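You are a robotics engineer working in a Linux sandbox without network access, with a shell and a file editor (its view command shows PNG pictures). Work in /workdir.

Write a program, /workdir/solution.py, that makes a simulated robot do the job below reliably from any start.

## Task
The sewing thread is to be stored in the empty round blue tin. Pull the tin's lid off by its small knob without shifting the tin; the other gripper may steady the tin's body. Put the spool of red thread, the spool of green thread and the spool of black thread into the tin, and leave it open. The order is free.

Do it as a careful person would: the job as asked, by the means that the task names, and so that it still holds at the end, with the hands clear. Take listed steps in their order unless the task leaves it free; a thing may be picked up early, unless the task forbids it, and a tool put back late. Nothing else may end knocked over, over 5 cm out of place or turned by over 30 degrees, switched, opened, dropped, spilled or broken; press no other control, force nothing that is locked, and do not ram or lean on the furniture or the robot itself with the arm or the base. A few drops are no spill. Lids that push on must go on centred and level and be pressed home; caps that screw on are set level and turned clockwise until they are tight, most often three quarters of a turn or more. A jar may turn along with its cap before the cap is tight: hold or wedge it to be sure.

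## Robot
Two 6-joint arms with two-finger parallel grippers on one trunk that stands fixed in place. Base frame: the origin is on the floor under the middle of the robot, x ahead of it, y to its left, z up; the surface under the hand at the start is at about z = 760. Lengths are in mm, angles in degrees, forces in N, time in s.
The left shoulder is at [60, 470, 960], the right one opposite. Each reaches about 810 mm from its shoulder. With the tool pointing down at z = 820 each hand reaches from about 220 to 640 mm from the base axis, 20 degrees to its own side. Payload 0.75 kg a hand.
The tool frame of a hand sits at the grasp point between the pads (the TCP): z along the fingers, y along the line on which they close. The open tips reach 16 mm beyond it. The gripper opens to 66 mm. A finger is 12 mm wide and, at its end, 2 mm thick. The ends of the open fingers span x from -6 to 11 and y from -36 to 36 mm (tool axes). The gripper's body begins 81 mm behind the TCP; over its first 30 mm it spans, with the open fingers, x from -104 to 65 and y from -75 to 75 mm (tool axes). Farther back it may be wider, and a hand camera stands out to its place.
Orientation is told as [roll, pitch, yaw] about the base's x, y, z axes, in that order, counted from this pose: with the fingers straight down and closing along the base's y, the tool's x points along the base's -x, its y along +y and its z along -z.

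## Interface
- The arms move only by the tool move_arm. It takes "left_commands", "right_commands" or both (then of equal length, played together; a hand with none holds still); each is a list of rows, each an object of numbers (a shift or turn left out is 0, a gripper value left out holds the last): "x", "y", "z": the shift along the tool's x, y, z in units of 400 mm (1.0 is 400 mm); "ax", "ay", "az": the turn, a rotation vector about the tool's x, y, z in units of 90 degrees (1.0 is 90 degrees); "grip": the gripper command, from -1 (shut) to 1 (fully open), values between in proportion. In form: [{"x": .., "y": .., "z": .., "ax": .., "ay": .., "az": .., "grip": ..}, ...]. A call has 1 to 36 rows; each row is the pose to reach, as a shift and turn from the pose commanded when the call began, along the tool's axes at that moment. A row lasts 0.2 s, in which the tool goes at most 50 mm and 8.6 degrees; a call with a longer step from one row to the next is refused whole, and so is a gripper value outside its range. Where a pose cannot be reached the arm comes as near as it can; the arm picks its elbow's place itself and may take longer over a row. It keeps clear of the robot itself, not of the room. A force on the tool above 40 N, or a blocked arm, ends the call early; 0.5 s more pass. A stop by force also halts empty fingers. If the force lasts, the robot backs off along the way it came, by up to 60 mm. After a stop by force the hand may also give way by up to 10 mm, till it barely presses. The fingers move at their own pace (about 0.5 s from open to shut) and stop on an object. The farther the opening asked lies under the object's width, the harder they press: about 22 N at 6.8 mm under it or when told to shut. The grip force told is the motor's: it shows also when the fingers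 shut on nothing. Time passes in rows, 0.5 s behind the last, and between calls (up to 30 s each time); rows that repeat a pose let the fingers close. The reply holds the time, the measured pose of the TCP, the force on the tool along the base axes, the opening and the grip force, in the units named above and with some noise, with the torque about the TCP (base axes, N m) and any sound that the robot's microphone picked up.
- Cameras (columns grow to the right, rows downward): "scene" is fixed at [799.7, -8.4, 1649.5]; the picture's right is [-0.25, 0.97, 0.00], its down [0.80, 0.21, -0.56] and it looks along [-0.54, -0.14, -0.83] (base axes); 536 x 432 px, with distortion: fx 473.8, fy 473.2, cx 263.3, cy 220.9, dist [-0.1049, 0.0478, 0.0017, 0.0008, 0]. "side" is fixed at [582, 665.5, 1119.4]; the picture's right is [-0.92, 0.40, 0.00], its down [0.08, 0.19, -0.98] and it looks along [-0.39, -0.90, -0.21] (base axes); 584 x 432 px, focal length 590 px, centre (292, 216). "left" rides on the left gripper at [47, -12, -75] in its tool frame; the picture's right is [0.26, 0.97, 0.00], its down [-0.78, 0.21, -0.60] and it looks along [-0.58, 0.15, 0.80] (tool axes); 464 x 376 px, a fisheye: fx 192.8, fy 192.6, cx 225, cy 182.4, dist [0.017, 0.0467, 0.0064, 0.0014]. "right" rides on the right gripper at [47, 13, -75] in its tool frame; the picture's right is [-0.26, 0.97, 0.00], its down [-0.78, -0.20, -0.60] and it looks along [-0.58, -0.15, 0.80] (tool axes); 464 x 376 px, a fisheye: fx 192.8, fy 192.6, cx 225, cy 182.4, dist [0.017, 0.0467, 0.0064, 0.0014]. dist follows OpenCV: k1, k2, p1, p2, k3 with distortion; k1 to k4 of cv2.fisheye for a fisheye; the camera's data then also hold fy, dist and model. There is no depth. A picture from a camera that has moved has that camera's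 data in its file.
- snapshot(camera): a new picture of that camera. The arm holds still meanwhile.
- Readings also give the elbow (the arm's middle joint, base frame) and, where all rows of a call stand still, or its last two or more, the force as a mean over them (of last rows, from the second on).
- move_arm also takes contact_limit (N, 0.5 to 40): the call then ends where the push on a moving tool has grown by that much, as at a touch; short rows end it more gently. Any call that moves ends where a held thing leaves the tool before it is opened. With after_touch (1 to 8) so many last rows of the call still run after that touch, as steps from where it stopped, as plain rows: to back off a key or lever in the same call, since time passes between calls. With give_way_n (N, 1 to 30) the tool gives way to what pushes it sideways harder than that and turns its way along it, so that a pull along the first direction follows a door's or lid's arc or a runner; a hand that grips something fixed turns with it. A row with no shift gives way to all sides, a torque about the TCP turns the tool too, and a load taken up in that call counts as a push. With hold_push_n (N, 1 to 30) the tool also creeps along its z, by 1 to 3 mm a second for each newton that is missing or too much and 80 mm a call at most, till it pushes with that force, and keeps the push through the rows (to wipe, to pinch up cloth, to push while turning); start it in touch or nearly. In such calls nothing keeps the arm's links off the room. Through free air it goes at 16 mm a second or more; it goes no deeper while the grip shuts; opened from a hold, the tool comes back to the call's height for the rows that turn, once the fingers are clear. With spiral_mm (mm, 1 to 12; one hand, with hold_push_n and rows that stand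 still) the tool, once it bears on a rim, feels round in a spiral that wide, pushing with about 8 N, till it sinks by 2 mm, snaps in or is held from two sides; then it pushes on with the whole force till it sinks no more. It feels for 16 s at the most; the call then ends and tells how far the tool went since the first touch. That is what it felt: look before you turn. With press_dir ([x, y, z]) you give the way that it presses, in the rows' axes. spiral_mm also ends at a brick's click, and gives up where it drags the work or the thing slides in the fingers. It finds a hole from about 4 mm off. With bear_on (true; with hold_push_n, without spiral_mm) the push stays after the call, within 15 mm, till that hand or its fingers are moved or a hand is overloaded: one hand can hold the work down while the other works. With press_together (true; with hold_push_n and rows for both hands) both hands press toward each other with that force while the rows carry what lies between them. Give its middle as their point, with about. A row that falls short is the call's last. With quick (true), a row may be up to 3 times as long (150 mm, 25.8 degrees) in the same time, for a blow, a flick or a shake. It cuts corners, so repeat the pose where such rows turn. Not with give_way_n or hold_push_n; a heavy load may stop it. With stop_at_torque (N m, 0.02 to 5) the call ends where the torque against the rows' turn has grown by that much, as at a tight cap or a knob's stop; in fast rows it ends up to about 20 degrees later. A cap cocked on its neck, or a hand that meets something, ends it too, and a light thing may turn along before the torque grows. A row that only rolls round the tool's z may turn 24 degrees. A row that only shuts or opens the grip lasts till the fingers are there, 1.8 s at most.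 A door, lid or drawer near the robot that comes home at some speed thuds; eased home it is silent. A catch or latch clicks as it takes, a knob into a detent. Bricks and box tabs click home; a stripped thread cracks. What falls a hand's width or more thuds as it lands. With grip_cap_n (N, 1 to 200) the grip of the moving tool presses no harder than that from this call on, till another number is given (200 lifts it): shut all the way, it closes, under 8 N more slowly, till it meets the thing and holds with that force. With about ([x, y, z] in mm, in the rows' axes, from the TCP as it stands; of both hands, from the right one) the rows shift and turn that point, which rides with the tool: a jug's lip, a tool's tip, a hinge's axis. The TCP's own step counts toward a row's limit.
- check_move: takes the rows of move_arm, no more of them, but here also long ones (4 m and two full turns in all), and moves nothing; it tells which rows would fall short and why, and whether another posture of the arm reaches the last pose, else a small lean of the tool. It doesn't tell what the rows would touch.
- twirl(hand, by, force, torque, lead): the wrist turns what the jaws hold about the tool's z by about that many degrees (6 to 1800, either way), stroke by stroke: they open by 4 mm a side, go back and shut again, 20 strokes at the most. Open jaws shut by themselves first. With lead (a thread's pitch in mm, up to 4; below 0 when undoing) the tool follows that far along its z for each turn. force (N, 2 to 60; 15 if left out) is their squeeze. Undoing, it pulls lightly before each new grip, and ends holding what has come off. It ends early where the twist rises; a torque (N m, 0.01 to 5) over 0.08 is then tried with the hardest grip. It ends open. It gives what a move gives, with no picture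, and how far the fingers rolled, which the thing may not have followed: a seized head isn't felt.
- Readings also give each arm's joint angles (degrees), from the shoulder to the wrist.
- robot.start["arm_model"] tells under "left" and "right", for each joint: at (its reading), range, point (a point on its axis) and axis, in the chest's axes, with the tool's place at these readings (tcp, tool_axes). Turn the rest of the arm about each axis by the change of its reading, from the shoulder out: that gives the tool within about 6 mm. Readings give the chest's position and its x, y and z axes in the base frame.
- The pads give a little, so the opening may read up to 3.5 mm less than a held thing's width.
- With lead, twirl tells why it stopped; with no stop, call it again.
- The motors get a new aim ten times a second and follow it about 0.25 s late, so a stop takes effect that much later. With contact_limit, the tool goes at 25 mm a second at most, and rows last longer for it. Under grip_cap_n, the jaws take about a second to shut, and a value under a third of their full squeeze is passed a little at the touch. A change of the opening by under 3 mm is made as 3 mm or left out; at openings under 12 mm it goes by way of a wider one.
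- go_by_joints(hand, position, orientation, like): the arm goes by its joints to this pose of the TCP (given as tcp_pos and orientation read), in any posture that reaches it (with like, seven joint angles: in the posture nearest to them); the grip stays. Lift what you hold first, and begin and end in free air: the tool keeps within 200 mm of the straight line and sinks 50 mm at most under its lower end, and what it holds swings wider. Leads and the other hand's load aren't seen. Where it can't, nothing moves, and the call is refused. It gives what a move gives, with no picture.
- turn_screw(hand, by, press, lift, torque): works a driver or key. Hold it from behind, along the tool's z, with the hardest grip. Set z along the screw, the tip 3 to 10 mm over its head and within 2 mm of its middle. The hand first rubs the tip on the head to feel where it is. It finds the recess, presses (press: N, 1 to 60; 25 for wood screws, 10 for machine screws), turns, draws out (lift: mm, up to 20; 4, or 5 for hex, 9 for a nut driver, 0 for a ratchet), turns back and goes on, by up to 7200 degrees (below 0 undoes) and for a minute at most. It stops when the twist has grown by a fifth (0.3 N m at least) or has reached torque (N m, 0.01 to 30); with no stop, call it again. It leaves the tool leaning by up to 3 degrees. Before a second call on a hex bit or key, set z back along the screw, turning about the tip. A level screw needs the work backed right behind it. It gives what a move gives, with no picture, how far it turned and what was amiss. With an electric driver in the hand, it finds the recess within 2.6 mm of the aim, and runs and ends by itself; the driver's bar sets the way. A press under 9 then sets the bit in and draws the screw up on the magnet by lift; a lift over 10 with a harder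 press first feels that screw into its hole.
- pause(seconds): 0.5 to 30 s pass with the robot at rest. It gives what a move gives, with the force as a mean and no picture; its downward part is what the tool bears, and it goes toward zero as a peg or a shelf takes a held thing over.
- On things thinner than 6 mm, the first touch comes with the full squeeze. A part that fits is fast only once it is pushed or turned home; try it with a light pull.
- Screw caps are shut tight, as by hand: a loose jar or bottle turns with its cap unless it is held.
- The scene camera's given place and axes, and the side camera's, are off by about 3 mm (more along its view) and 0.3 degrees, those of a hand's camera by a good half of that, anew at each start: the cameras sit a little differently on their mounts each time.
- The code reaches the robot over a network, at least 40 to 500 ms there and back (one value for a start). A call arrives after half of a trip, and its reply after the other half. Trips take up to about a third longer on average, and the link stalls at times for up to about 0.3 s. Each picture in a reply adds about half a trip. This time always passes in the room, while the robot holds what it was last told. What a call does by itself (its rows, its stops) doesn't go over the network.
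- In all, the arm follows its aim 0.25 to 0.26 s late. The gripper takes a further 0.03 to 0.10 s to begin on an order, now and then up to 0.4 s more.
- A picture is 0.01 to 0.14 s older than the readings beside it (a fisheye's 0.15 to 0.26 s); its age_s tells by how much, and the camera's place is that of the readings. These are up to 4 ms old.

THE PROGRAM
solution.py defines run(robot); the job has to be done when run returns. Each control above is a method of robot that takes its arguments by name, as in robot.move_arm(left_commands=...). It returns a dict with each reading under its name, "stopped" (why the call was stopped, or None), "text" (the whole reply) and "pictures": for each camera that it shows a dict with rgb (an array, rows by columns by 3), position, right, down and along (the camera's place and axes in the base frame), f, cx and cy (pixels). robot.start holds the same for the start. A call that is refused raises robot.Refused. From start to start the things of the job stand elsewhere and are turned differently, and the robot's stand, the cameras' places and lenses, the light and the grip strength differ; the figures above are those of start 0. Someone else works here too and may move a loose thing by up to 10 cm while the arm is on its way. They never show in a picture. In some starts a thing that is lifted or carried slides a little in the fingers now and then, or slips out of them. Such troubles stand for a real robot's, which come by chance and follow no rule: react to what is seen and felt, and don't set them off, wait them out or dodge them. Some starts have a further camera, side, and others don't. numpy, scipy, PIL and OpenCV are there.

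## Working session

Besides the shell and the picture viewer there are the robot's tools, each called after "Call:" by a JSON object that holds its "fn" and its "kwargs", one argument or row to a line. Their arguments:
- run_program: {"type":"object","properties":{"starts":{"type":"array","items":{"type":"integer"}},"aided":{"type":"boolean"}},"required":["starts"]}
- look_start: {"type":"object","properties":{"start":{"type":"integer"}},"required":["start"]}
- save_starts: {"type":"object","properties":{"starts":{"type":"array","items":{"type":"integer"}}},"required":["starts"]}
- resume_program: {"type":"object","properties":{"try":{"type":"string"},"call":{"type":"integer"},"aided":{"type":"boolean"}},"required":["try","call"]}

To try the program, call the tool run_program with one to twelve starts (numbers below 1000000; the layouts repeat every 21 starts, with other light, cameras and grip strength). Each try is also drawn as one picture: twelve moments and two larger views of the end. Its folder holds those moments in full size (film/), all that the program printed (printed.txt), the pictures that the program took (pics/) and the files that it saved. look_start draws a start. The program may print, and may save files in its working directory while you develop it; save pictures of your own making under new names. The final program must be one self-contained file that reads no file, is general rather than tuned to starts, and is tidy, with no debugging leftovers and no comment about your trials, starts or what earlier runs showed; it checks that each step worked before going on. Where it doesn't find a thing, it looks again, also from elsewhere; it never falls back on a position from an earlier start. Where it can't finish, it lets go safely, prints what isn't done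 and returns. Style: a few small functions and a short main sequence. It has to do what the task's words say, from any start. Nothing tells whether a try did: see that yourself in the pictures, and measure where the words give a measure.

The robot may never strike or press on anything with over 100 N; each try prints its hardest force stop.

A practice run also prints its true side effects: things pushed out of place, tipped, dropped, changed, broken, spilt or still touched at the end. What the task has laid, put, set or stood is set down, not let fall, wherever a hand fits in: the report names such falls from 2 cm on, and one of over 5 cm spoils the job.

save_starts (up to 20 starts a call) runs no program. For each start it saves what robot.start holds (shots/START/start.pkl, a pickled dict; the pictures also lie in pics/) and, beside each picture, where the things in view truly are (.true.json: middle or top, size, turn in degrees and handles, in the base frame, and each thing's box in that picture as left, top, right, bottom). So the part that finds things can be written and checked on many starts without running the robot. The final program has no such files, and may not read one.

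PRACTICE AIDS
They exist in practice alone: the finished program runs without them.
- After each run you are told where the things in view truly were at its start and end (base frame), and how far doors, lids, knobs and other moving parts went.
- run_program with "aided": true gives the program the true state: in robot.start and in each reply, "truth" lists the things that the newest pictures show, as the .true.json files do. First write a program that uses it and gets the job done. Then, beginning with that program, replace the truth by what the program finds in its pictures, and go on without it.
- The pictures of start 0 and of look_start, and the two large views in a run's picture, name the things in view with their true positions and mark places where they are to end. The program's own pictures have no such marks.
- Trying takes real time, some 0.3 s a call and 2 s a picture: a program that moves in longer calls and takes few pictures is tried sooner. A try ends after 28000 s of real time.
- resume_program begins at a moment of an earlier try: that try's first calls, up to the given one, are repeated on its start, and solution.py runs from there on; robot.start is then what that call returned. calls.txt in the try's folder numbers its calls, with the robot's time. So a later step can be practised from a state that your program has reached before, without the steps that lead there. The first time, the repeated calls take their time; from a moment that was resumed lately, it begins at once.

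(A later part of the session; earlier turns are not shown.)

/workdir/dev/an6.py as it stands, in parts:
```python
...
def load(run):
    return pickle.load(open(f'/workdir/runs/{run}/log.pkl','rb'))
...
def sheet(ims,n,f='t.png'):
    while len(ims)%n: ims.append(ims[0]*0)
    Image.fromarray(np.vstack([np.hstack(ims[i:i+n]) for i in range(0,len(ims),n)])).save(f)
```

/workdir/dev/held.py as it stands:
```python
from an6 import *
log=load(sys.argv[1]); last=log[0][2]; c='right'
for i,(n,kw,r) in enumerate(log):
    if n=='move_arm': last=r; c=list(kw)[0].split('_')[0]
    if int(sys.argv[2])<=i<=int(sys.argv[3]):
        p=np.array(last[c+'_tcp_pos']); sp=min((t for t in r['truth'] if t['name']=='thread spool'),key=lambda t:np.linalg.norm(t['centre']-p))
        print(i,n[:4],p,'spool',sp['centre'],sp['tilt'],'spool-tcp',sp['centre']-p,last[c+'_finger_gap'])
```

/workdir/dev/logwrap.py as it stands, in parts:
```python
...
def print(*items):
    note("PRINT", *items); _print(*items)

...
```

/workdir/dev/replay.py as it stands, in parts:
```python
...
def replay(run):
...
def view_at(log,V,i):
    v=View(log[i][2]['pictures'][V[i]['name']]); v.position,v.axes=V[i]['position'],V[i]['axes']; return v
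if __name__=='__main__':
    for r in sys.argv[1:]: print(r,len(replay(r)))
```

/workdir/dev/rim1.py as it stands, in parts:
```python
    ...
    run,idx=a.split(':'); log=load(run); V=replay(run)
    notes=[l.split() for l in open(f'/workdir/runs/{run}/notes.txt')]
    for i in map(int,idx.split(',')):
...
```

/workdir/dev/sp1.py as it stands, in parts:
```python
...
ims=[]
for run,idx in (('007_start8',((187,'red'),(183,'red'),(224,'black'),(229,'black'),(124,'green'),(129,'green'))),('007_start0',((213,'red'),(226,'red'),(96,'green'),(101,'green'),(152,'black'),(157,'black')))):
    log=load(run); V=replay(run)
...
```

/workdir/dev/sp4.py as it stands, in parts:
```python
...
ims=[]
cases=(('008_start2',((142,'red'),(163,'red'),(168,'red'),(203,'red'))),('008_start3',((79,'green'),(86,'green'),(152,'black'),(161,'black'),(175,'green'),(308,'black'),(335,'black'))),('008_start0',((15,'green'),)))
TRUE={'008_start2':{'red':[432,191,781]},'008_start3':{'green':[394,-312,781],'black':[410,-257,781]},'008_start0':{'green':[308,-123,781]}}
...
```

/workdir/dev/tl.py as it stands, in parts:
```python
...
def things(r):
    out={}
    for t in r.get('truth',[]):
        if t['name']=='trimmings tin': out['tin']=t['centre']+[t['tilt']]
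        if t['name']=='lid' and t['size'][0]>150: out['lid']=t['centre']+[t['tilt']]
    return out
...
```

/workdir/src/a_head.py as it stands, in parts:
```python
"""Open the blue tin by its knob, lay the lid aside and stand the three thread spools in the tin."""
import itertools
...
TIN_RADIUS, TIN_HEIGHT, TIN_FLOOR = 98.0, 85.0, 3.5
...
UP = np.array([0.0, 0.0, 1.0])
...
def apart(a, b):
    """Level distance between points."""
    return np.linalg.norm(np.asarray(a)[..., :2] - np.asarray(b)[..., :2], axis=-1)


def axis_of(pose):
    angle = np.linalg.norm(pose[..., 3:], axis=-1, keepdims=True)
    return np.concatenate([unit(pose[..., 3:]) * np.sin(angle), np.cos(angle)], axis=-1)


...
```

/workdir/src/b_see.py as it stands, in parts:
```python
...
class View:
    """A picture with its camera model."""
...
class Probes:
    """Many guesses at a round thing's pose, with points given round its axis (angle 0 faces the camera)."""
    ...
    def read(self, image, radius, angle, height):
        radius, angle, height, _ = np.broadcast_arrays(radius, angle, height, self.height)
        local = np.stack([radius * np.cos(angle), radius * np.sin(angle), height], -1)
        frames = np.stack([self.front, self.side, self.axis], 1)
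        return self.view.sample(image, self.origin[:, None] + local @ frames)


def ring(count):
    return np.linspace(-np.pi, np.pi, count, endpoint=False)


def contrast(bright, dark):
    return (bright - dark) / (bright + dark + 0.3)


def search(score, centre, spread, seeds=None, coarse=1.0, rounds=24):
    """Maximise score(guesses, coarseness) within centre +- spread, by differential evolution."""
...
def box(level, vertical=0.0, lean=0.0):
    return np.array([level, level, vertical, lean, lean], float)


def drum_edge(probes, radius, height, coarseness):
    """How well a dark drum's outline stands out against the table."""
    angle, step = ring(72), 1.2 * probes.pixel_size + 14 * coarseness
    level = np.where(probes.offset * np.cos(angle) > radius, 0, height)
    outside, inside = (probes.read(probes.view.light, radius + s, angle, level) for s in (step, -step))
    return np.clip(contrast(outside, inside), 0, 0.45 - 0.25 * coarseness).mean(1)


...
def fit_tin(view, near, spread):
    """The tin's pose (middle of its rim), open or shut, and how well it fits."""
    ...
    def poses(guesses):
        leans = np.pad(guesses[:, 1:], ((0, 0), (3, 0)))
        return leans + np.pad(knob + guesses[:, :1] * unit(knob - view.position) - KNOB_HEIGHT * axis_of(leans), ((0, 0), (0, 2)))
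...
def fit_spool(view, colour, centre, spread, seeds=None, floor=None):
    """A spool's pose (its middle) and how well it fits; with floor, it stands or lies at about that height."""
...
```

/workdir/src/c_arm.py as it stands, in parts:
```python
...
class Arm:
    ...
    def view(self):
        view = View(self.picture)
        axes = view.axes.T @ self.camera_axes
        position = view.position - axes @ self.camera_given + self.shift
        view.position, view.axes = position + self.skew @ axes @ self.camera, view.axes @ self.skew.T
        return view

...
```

View /workdir/dev/t.png

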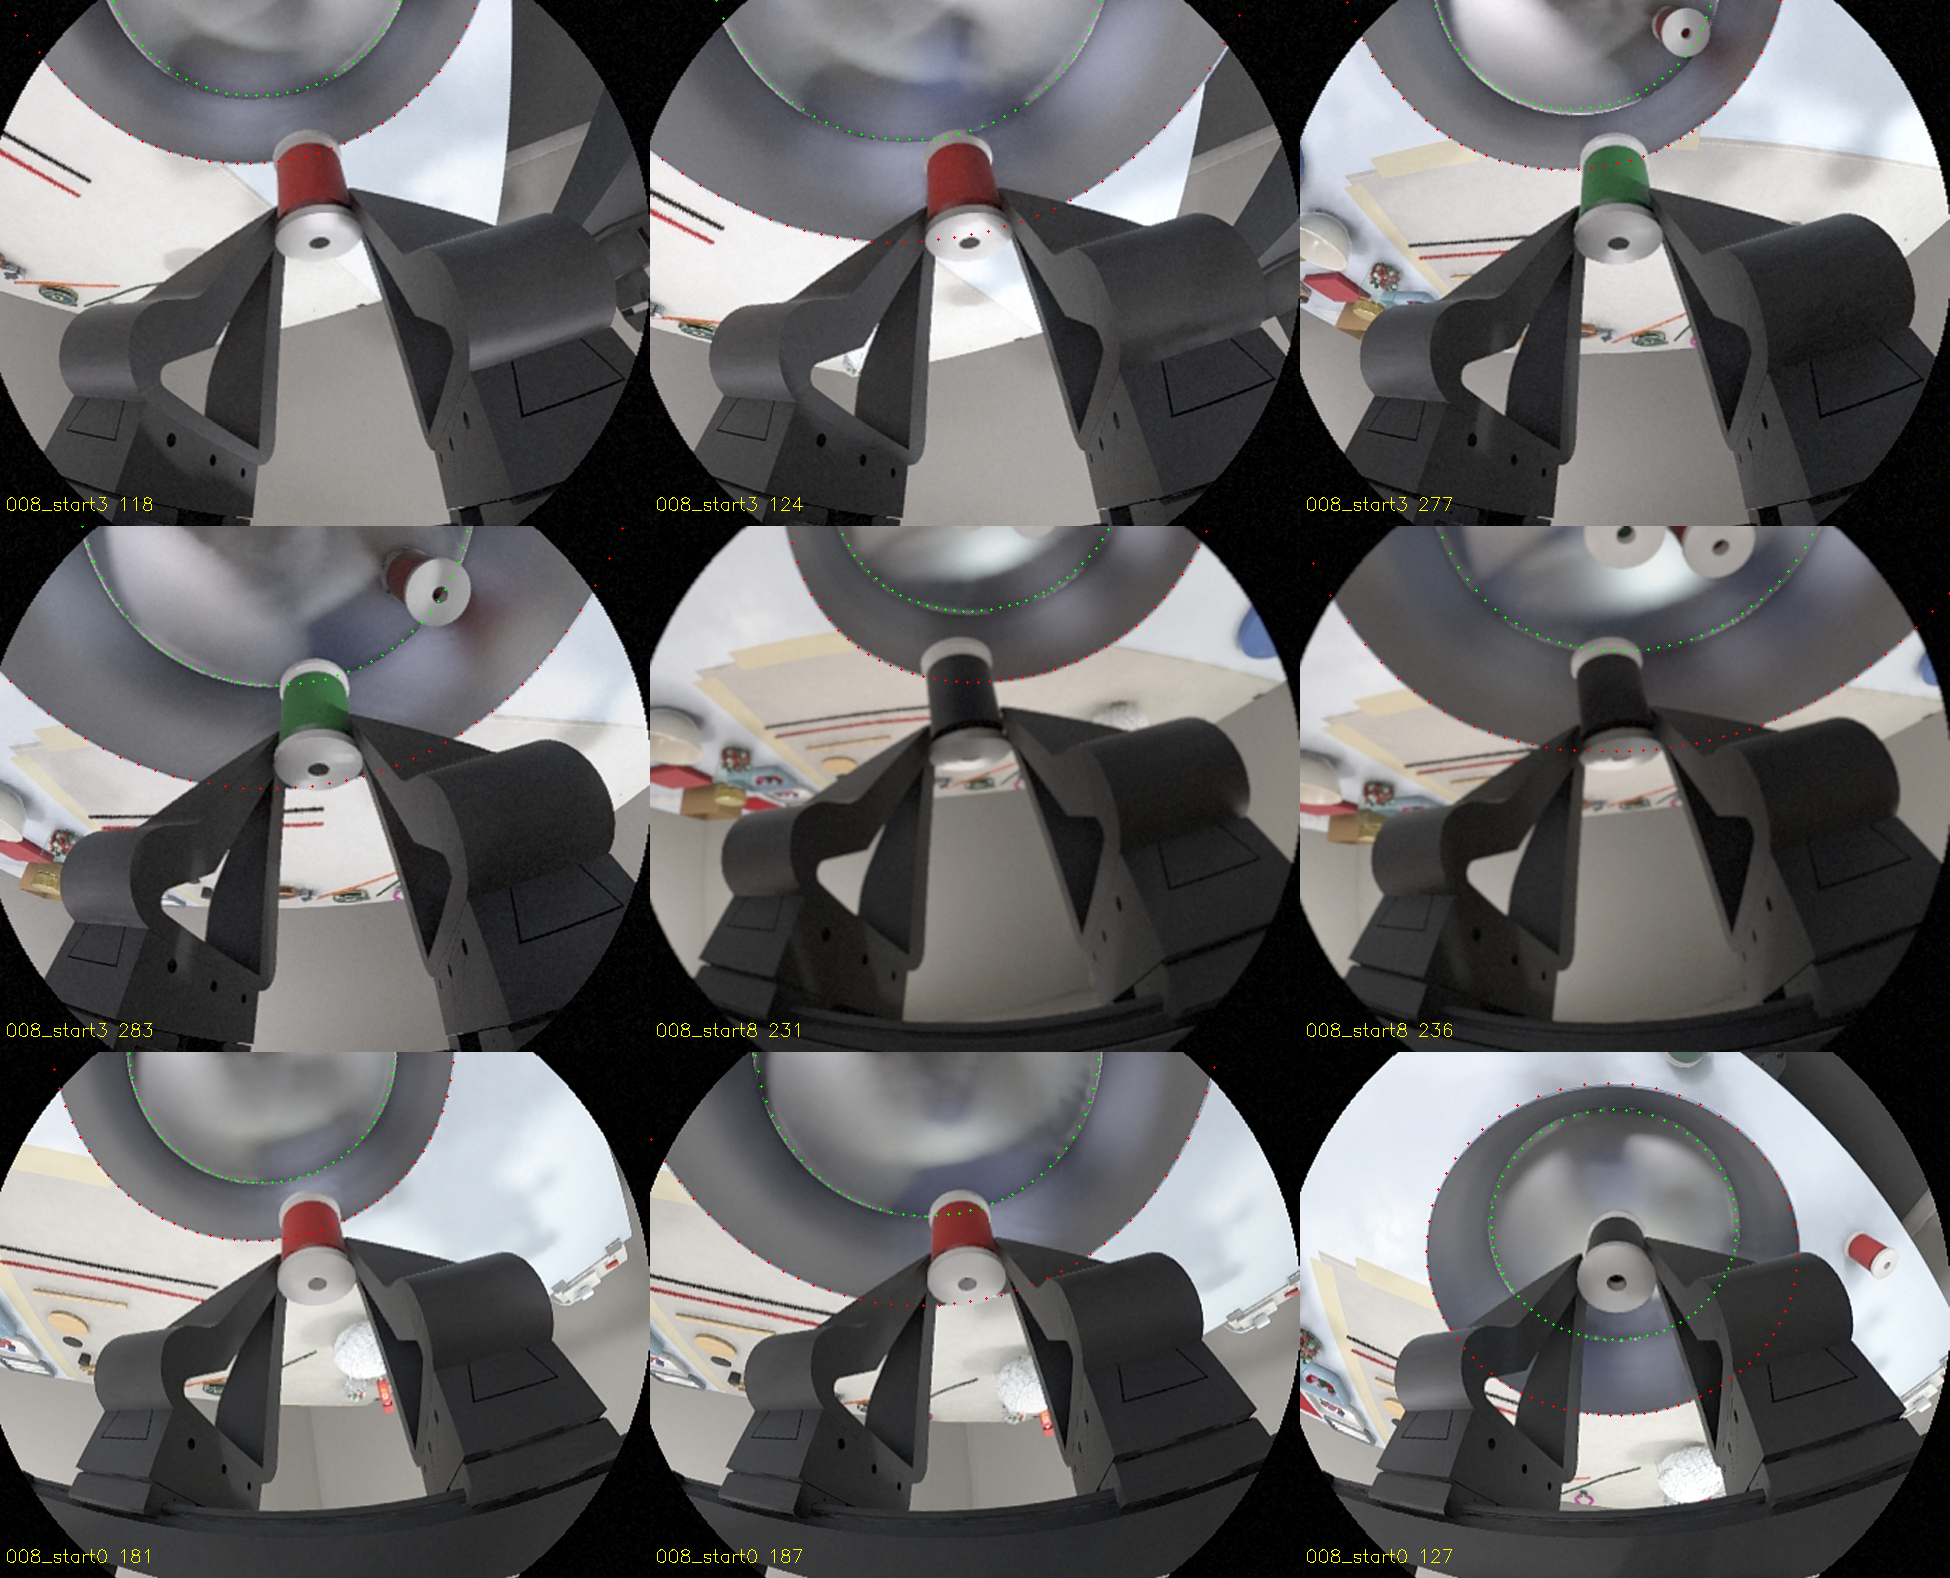

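```bash
cd /workdir/dev; python3 held.py 008_start3 116 138 | cut -c1-110; python3 held.py 008_start3 283 296 | cut -c1-110; python3 - <<'E'
from replay import *
V=replay('008_start3')
for i in (110,116,118,124): print(i,V[i]['tcp'],V[i]['shift'],Rotation.from_matrix(V[i]['skew']).as_rotvec(degrees=True))
E
```

```text
116 snap [384.7  94.  924.6] spool [384.0, 98.0, 902.0] 1 spool-tcp [ -0.7   4.  -22.6] 24.6
117 move [468.9 -38.  929.3] spool [467.0, -35.0, 903.0] 1 spool-tcp [ -1.9   3.  -26.3] 24.6
118 snap [468.9 -38.  929.3] spool [466.0, -35.0, 903.0] 1 spool-tcp [ -2.9   3.  -26.3] 24.6
119 move [474.9 -38.2 922.4] spool [473.0, -36.0, 896.0] 3 spool-tcp [ -1.9   2.2 -26.4] 24.6
120 move [475.4 -37.8 908. ] spool [473.0, -36.0, 882.0] 4 spool-tcp [ -2.4   1.8 -26. ] 24.6
121 move [477.  -36.7 894.5] spool [474.0, -35.0, 868.0] 3 spool-tcp [ -3.    1.7 -26.5] 24.6
122 move [475.3 -36.8 880.1] spool [472.0, -35.0, 854.0] 3 spool-tcp [ -3.3   1.8 -26.1] 24.6
123 move [475.5 -36.8 872.8] spool [473.0, -35.0, 847.0] 3 spool-tcp [ -2.5   1.8 -25.8] 24.6
124 snap [475.5 -36.8 872.8] spool [473.0, -35.0, 846.0] 3 spool-tcp [ -2.5   1.8 -26.8] 24.6
125 move [478.9 -34.3 859.8] spool [476.0, -33.0, 834.0] 5 spool-tcp [ -2.9   1.3 -25.8] 24.6
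126 move [478.5 -32.9 849.5] spool [475.0, -32.0, 824.0] 6 spool-tcp [ -3.5   0.9 -25.5] 24.6
127 move [480.5 -32.1 841.9] spool [477.0, -31.0, 816.0] 5 spool-tcp [ -3.5   1.1 -25.9] 24.6
128 move [480.1 -33.8 832.2] spool [476.0, -32.0, 806.0] 5 spool-tcp [ -4.1   1.8 -26.2] 24.6
129 move [479.  -34.8 819.8] spool [475.0, -34.0, 794.0] 6 spool-tcp [ -4.    0.8 -25.8] 24.6
130 move [479.2 -33.3 818.2] spool [475.0, -32.0, 793.0] 5 spool-tcp [ -4.2   1.3 -25.2] 24.6
131 move [479.3 -32.9 816.5] spool [475.0, -32.0, 791.0] 5 spool-tcp [ -4.3   0.9 -25.5] 24.6
132 move [479.3 -32.9 814.2] spool [475.0, -32.0, 788.0] 5 spool-tcp [ -4.3   0.9 -26.2] 24.6
133 move [479.6 -32.7 812.4] spool [475.0, -31.0, 787.0] 5 spool-tcp [ -4.6   1.7 -25.4] 24.6
134 move [480.1 -32.  812.2] spool [476.0, -31.0, 786.0] 5 spool-tcp [ -4.1   1.  -26.2] 24.6
135 move [480.1 -32.8 812.4] spool [476.0, -31.0, 787.0] 5 spool-tcp [ -4.1   1.8 -25.4] 24.6
136 move [480.  -32.3 812.8] spool [481.0, -32.0, 785.0] 0 spool-tcp [  1.    0.3 -27.8] 40.5
137 move [477.  -34.3 814.4] spool [481.0, -32.0, 786.0] 0 spool-tcp [  4.    2.3 -28.4] 40.5
138 move [480.3 -32.9 829.6] spool [481.0, -32.0, 785.0] 0 spool-tcp [  0.7   0.9 -44.6] 40.5
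283 snap [523.3 -84.8 860.2] spool [521.0, -82.0, 838.0] 5 spool-tcp [ -2.3   2.8 -22.2] 24.3
284 move [524.5 -81.9 849.7] spool [523.0, -79.0, 829.0] 5 spool-tcp [ -1.5   2.9 -20.7] 24.3
285 move [524.2 -80.9 842.3] spool [522.0, -78.0, 822.0] 5 spool-tcp [ -2.2   2.9 -20.3] 24.3
286 move [522.8 -81.6 831.1] spool [521.0, -79.0, 811.0] 5 spool-tcp [ -1.8   2.6 -20.1] 24.3
287 move [523.6 -79.7 821.4] spool [522.0, -77.0, 801.0] 5 spool-tcp [ -1.6   2.7 -20.4] 24.3
288 move [523.9 -81.6 812.7] spool [522.0, -79.0, 792.0] 5 spool-tcp [ -1.9   2.6 -20.7] 24.3
289 move [524.1 -82.1 809.9] spool [522.0, -79.0, 789.0] 5 spool-tcp [ -2.1   3.1 -20.9] 24.3
290 move [524.5 -82.2 807.3] spool [522.0, -79.0, 787.0] 5 spool-tcp [ -2.5   3.2 -20.3] 24.3
291 move [525.  -82.  806.9] spool [523.0, -79.0, 786.0] 5 spool-tcp [ -2.    3.  -20.9] 24.3
292 move [525.9 -81.  806.8] spool [524.0, -78.0, 786.0] 5 spool-tcp [ -1.9   3.  -20.8] 24.3
293 move [526.2 -81.1 807. ] spool [524.0, -78.0, 786.0] 5 spool-tcp [ -2.2   3.1 -21. ] 24.3
294 move [526.4 -81.9 807.4] spool [522.0, -76.0, 785.0] 0 spool-tcp [ -4.4   5.9 -22.4] 42.1
295 move [524.  -84.3 809.9] spool [522.0, -76.0, 785.0] 0 spool-tcp [ -2.    8.3 -24.9] 42.1
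296 move [525.6 -82.6 824. ] spool [522.0, -76.0, 785.0] 0 spool-tcp [ -3.6   6.6 -39. ] 42.1
110 [378.6  89.6 802.9] [-5.7 -3.5 -1.7] [-3.1 -2.2  0. ]
116 [379.   90.5 922.9] [-5.7 -3.5 -1.7] [-3.1 -2.2  0. ]
118 [455.2 -44.9 927.2] [-13.7  -6.9  -2.1] [-1.1 -4.4 -0.1]
124 [457.6 -47.4 872.5] [-17.9 -10.6  -0.3] [ 0.1 -5.8 -0.2]
```

```bash
cd /workdir/dev; cat > rim2.py <<'E'
from replay import *
import os
def cases(runs):
    out=[]
    for run in runs:
        cache=f'/workdir/runs/{run}/rimcases.pkl'
        if os.path.exists(cache): out+=pickle.load(open(cache,'rb')); continue
        log=load(run); V=replay(run); N=[l.split() for l in open(f'/workdir/runs/{run}/notes.txt')]; mine=[]
        for k,l in enumerate(N):
            if l[1]=='plan': col=l[2]
            if l[1]=='align' and int(l[0]) in V and V[int(l[0])]['holding']:
                i=int(l[0]); v=view_at(log,V,i); T=log[i][2]['truth']
                tin=[t for j in range(i+1) for t in log[j][2].get('truth',[]) if t['name']=='trimmings tin'][-1]
                sp=min((t for t in T if t['name']=='thread spool'),key=lambda t:np.linalg.norm(t['centre']-V[i]['tcp']))
                p,f=fit_spool(v,col,np.r_[V[i]['tcp']+[0,0,-22],0,0],box(18,14,0.3))
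                if f>0.3 and sp['tilt']<30: mine.append((run,i,log[i][2]['pictures'][V[i]['name']],v.position,v.axes,p,np.array(sp['centre']),sp['tilt'],np.array(tin['centre'][:2]+[845.]),np.degrees(np.arccos(-V[i]['tool'][2,2]))))
        pickle.dump(mine,open(cache,'wb')); out+=mine
    return out
def evaluate(C,fit,show=False):
    E=[]
    for run,i,pic,pos,ax,p,c,tilt,tin,lean in C:
        v=View(pic); v.position,v.axes=pos,ax
        t,f=fit(v,tin); R=Rotation.align_vectors([UP],[axis_of(t)])[0].as_matrix()
        rel=R@(p[:3]-t[:3]); tl=np.degrees(np.arccos((R@axis_of(p))[2])); e=rel-(c-tin)
        E.append(np.r_[np.hypot(*rel[:2])-apart(c,tin),e[2],tl-tilt,np.hypot(*e[:2]),f])
        if show: print(run,i,'lean %d'%lean,E[-1][:4],'%.2f'%f,np.degrees(t[3:]))
    E=np.array(E); return 'mean',E.mean(0)[:4],'rms',np.sqrt((E**2).mean(0))[:4],'max',abs(E).max(0)[:4],'fit %.2f min %.2f'%(E[:,4].mean(),E[:,4].min())
if __name__=='__main__':
    C=cases(['007_start0','007_start8','008_start0','008_start2','008_start3','008_start8']); print(len(C))
    print(*evaluate(C,lambda v,tin:fit_tin(v,tin,box(30,20)),True))
    def make(R,wf,Rf,prior,hf=-81.5):
        def fit(view,near):
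            def score(poses,coarseness):
                P=Probes(view,poses,drop=TIN_HEIGHT); a=ring(96)
                step=1.6*P.pixel_size+4*coarseness
                o,m,n=(P.read(view.light,Rf+s,a,85+hf) for s in (step,0,-step))
                ridge=np.clip(contrast(m,np.maximum(o,n)),0,0.05).mean(1)
                return (drum_edge(P,R,TIN_HEIGHT,coarseness)+wf*ridge)*(1-prior*(poses[:,3:]**2).sum(1))
            rough,_=search(score,np.r_[near,0,0],box(30,20))
            return search(score,rough,box(8,5,0.07),coarse=0.3)
        return fit
    for R in (96,96.5,97,98): print(R,*evaluate(C,make(R,0,96,16)))
E
python3 rim2.py
```

```text
28
007_start0 103 lean 0 [ 2.6  1.3 -0.8  2.8] 0.26 [-0.  0.]
007_start0 108 lean 0 [-0.3  2.2  0.1  2.7] 0.24 [-0.1 -0. ]
007_start0 159 lean 3 [ 1.3  1.9 -0.6  3.8] 0.19 [-0.1 -0.2]
007_start0 164 lean 3 [-4.4  2.5 -1.9  5.3] 0.13 [2.1 0.5]
007_start0 220 lean 20 [-7.6  3.  -3.3 12.4] 0.18 [0.5 0.3]
007_start0 226 lean 17 [-7.   5.5 -2.7  7.6] 0.12 [-0.7  0.8]
007_start8 131 lean 24 [ 1.3  2.2 -0.1  3.3] 0.18 [ 0.7 -0.4]
007_start8 142 lean 24 [ 0.8  1.4 -1.4  2.8] 0.17 [-0.  0.]
007_start8 231 lean 34 [-1.6  4.  -1.6  8.5] 0.15 [-0.  -2.3]
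007_start8 237 lean 31 [-5.8  1.8 -1.6  8.6] 0.10 [ 0.2 -2.3]
008_start0 121 lean 0 [ 1.4  3.4 -0.8  5.6] 0.25 [0. 0.]
008_start0 127 lean 1 [-0.4  3.9  0.3  0.5] 0.22 [0.2 0.3]
008_start0 181 lean 18 [ 2.   1.6 -0.3  5.2] 0.16 [0.1 0. ]
008_start0 187 lean 17 [ 1.3  1.  -0.1  2. ] 0.11 [0.1 0. ]
008_start2 106 lean 32 [ 2.5  0.5 -0.7  2.8] 0.09 [-0.6 -0.1]
008_start2 111 lean 33 [-0.9  1.6 -0.7  1.2] 0.06 [-0.2 -0.5]
008_start3 118 lean 26 [-7.9  5.   2.8  9.9] 0.14 [0.3 1. ]
008_start3 124 lean 25 [-11.5   6.5  -0.   15.3] 0.08 [0.8 0.4]
008_start3 277 lean 21 [-14.6   9.8  -0.8  14.7] 0.14 [0.1 0.4]
008_start3 283 lean 21 [-14.3   7.2  -0.2  16.2] 0.09 [0.3 1. ]
008_start8 114 lean 27 [ 2.1  2.1 -0.3  3.1] 0.17 [0.2 0.5]
008_start8 120 lean 27 [-0.3  1.1  0.4  1.4] 0.15 [0.  0.1]
008_start8 180 lean 25 [5.6 0.7 0.4 5.9] 0.18 [ 0.2 -0.2]
008_start8 185 lean 23 [ 1.8  1.1 -0.5  2.8] 0.17 [ 0.1 -0. ]
008_start8 231 lean 38 [ 2.6  0.  -1.9  4.8] 0.15 [-1.2 -0.2]
008_start8 236 lean 37 [-3.6  2.8  0.6  3.6] 0.09 [-0.2 -1. ]
008_start8 594 lean 38 [-5.4  4.8  4.7 14.5] 0.15 [ 0.9 -0.7]
008_start8 600 lean 39 [-16.4   4.5   2.5  17.2] 0.08 [ 1.1 -1.3]
mean [-2.7  3.  -0.3  6.6] rms [6.4 3.7 1.6 8.3] max [16.4  9.8  4.7 17.2] fit 0.15 min 0.06
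96 mean [-2.8  0.6 -0.3  5.6] rms [5.7 2.4 1.5 7. ] max [13.8  6.6  4.  14.8] fit 0.15 min 0.06
96.5 mean [-2.9  1.3 -0.4  5.7] rms [6.  2.8 1.6 7.4] max [15.4  7.9  4.7 15.5] fit 0.15 min 0.06
97 mean [-2.3  1.7 -0.4  5.6] rms [5.8 2.8 1.5 7.2] max [13.9  8.   3.6 15.6] fit 0.15 min 0.06
98 mean [-2.2  2.9 -0.3  6. ] rms [5.9 3.6 1.5 7.5] max [14.   9.4  3.9 16. ] fit 0.15 min 0.06
```

```bash
cd /workdir/dev; cat > rim3.py <<'E'
from rim2 import *
C=cases(['007_start0','007_start8','008_start0','008_start2','008_start3','008_start8'])
ims=[]
for k in (0,1,10,12,6,14,16,18,24,27):
    run,i,pic,pos,ax,p,c,tilt,tin,lean=C[k]; v=View(pic); v.position,v.axes=pos,ax
    t,f=fit_tin(v,tin,box(30,20)); P=Probes(v,t[None],drop=85)
    a=np.linspace(-np.pi,np.pi,900); row=[]
    for h in (85,3.5):
        rr=np.arange(86,106,0.5)
        im=np.array([P.read(v.rgb,r,a+np.pi,h)[0] for r in rr]); im=(255*np.clip(im,0,1)**0.6).astype(np.uint8)
        im=cv2.resize(im,None,fx=1,fy=3,interpolation=cv2.INTER_LINEAR); im[60,::8]=(255,0,0); row.append(im)
    ims.append(np.pad(np.hstack(row),((0,4),(0,0),(0,0))))
sheet(ims,1)
E
python3 rim3.py
```

```text
(no output)
```

View /workdir/dev/t.png

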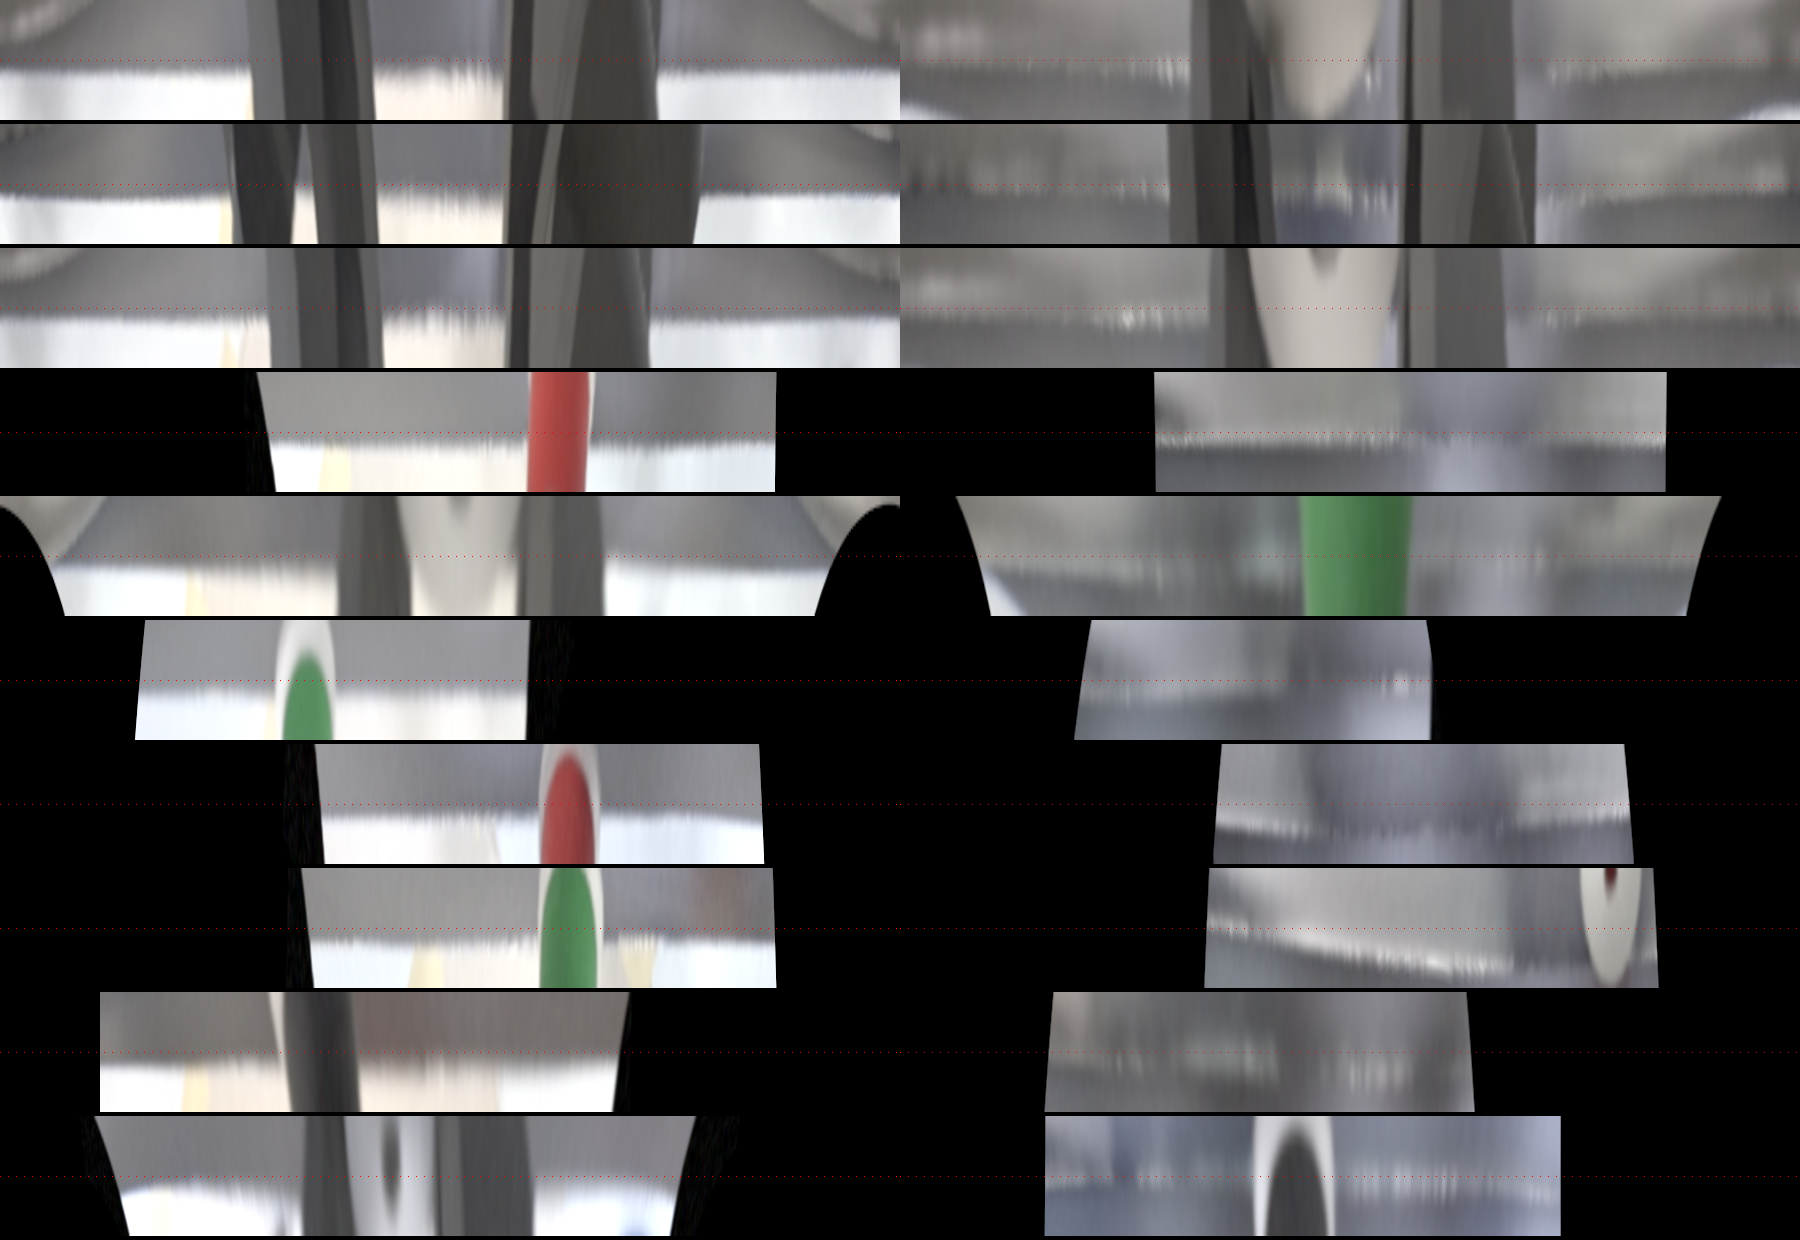

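```bash
cd /workdir/dev; cat > rim4.py <<'E'
from rim2 import *
C=cases(['007_start0','007_start8','008_start0','008_start2','008_start3','008_start8'])
def make(R,Rf,wf,prior,cap=0.1,st=1.5,n=72):
    def fit(view,near):
        def score(poses,coarseness):
            P=Probes(view,poses,drop=TIN_HEIGHT); a=ring(n)
            step=st*P.pixel_size+4*coarseness
            o,i=(P.read(view.light,Rf+s,a,3.5) for s in (step,-step))
            ridge=np.clip(contrast(i,o),0,cap).mean(1)
            return (drum_edge(P,R,TIN_HEIGHT,coarseness)+wf*ridge)*(1-prior*(poses[:,3:]**2).sum(1))
        rough,_=search(score,np.r_[near,0,0],box(30,20))
        return search(score,rough,box(20,12,0.1),coarse=0.3,rounds=36)
    return fit
if __name__=='__main__':
  for a in ((97,97,0,16),(97,97,1,4),(97,97,3,4),(97,96,3,4),(96.5,96.5,3,4),(96.5,97,3,4),(96,96,3,4),(96.5,96.5,3,0)): print(a,*evaluate(C,make(*a)))
E
python3 rim4.py
```

```text
(97, 97, 0, 16) mean [-2.5  1.7 -0.3  5.7] rms [5.9 2.8 1.6 7.3] max [15.7  7.9  4.7 16. ] fit 0.15 min 0.06
(97, 97, 1, 4) mean [-4.2  2.2 -0.1  6.8] rms [8.4 3.4 1.6 9.2] max [25.8 10.5  3.5 26.6] fit 0.19 min 0.08
(97, 97, 3, 4) mean [-2.8  1.8 -0.1  5.5] rms [5.8 2.5 1.1 7.1] max [15.8  7.2  2.4 16.1] fit 0.26 min 0.13
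(97, 96, 3, 4) mean [-2.4  1.2  0.6  6.8] rms [8.4 3.2 1.3 9.6] max [24.7 10.2  3.  27.5] fit 0.25 min 0.13
(96.5, 96.5, 3, 4) mean [-3.2  1.2  0.1  5.9] rms [7.3 2.6 1.3 8.2] max [25.6  9.9  3.2 26.4] fit 0.26 min 0.13
(96.5, 97, 3, 4) mean [-3.9  1.6  0.1  5.8] rms [6.5 2.5 1.4 7.3] max [15.6  6.7  2.8 15.8] fit 0.27 min 0.13
(96, 96, 3, 4) mean [-3.4  0.6  0.2  6. ] rms [7.2 2.5 1.2 8.4] max [24.8  9.1  3.3 27.5] fit 0.26 min 0.13
(96.5, 96.5, 3, 0) mean [-4.9  1.7  0.7  7.3] rms [ 9.3  3.2  1.7 10.3] max [25.6  9.9  4.5 26.4] fit 0.26 min 0.13
```

```bash
cd /workdir/dev; cat > rim5.py <<'E'
from rim4 import *
print(*evaluate(C,make(97,97,3,4),True))
ims=[]
fit=make(97,97,3,4)
for k in (4,5,14,15,16,17,18,19,26,27):
    run,i,pic,pos,ax,p,c,tilt,tin,lean=C[k]; v=View(pic); v.position,v.axes=pos,ax
    t,f=fit(v,tin); P=Probes(v,t[None],drop=85)
    a=np.linspace(-np.pi,np.pi,900); row=[]
    for h in (85,3.5):
        rr=np.arange(87,107,0.5)
        im=np.array([P.read(v.rgb,r,a+np.pi,h)[0] for r in rr]); im=(255*np.clip(im,0,1)**0.6).astype(np.uint8)
        im=cv2.resize(im,None,fx=1,fy=3,interpolation=cv2.INTER_LINEAR); im[61,::8]=(255,0,0); row.append(im)
    ims.append(np.pad(np.hstack(row),((0,4),(0,0),(0,0))))
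sheet(ims,1)
E
python3 rim5.py
```

```text
007_start0 103 lean 0 [ 1.   0.4 -0.6  1.4] 0.43 [-0.6 -0.2]
007_start0 108 lean 0 [-1.4  1.5  0.3  3.1] 0.39 [-0.5 -0. ]
007_start0 159 lean 3 [2.5 0.2 0.3 3.1] 0.40 [-1.  -0.6]
007_start0 164 lean 3 [ 0.8  0.3 -0.7  2.6] 0.33 [-1.1 -1.4]
007_start0 220 lean 20 [-1.5 -0.5 -1.3  4.1] 0.31 [-2.8 -1. ]
007_start0 226 lean 17 [-6.2  4.1 -2.3  7.1] 0.24 [-0.6  0.3]
007_start8 131 lean 24 [-1.4  1.1  0.9  2.3] 0.33 [-0.7 -0.6]
007_start8 142 lean 24 [-0.7  0.7 -0.2  0.9] 0.27 [-1.3  0.9]
007_start8 231 lean 34 [-2.1  2.7 -0.4  4.9] 0.22 [-1.4 -2.4]
007_start8 237 lean 31 [-8.3  1.8 -1.3 10.6] 0.20 [ 0.3 -2.9]
008_start0 121 lean 0 [0.7 2.3 0.2 7.7] 0.42 [-0.7  0.7]
008_start0 127 lean 1 [-1.5  3.   0.3  2.3] 0.37 [-0.5  1. ]
008_start0 181 lean 18 [ 3.1 -0.1  0.4  3.8] 0.29 [-1.1  0.3]
008_start0 187 lean 17 [ 2.1 -0.3 -0.4  2.3] 0.22 [-0.5 -0.1]
008_start2 106 lean 32 [-2.1  1.7 -0.7  7.4] 0.15 [1.6 0.7]
008_start2 111 lean 33 [-1.7  1.4  0.9 11. ] 0.13 [-2.7 -3.2]
008_start3 118 lean 26 [-4.2  1.9  1.8  4.2] 0.20 [-1.5  0.6]
008_start3 124 lean 25 [-15.1   7.2  -0.4  15.9] 0.16 [-0.7  1.6]
008_start3 277 lean 21 [-4.7  3.5 -2.4  4.7] 0.24 [-3.7 -1.6]
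008_start3 283 lean 21 [-9.8  4.8 -2.1 10.3] 0.19 [-0.9 -0.9]
008_start8 114 lean 27 [-0.8  1.2 -1.   2.4] 0.28 [-0.5 -0.3]
008_start8 120 lean 27 [-0.5 -0.1  0.9  0.6] 0.29 [-0.8  0.3]
008_start8 180 lean 25 [ 3.   0.1 -0.   5.2] 0.28 [-1.3  0.2]
008_start8 185 lean 23 [-0.2  0.8  0.5  0.5] 0.26 [-1.4 -0.8]
008_start8 231 lean 38 [-0.9  1.1  0.2  1. ] 0.21 [-2.4 -2.2]
008_start8 236 lean 37 [-13.2   3.7   2.2  14.6] 0.19 [ 2.6 -1.7]
008_start8 594 lean 38 [-0.7  3.   0.9  2.5] 0.22 [-3.  -1.7]
008_start8 600 lean 39 [-15.8   3.7   1.9  16.1] 0.19 [ 0.7 -1.9]
mean [-2.8  1.8 -0.1  5.5] rms [5.8 2.5 1.1 7.1] max [15.8  7.2  2.4 16.1] fit 0.26 min 0.13
```

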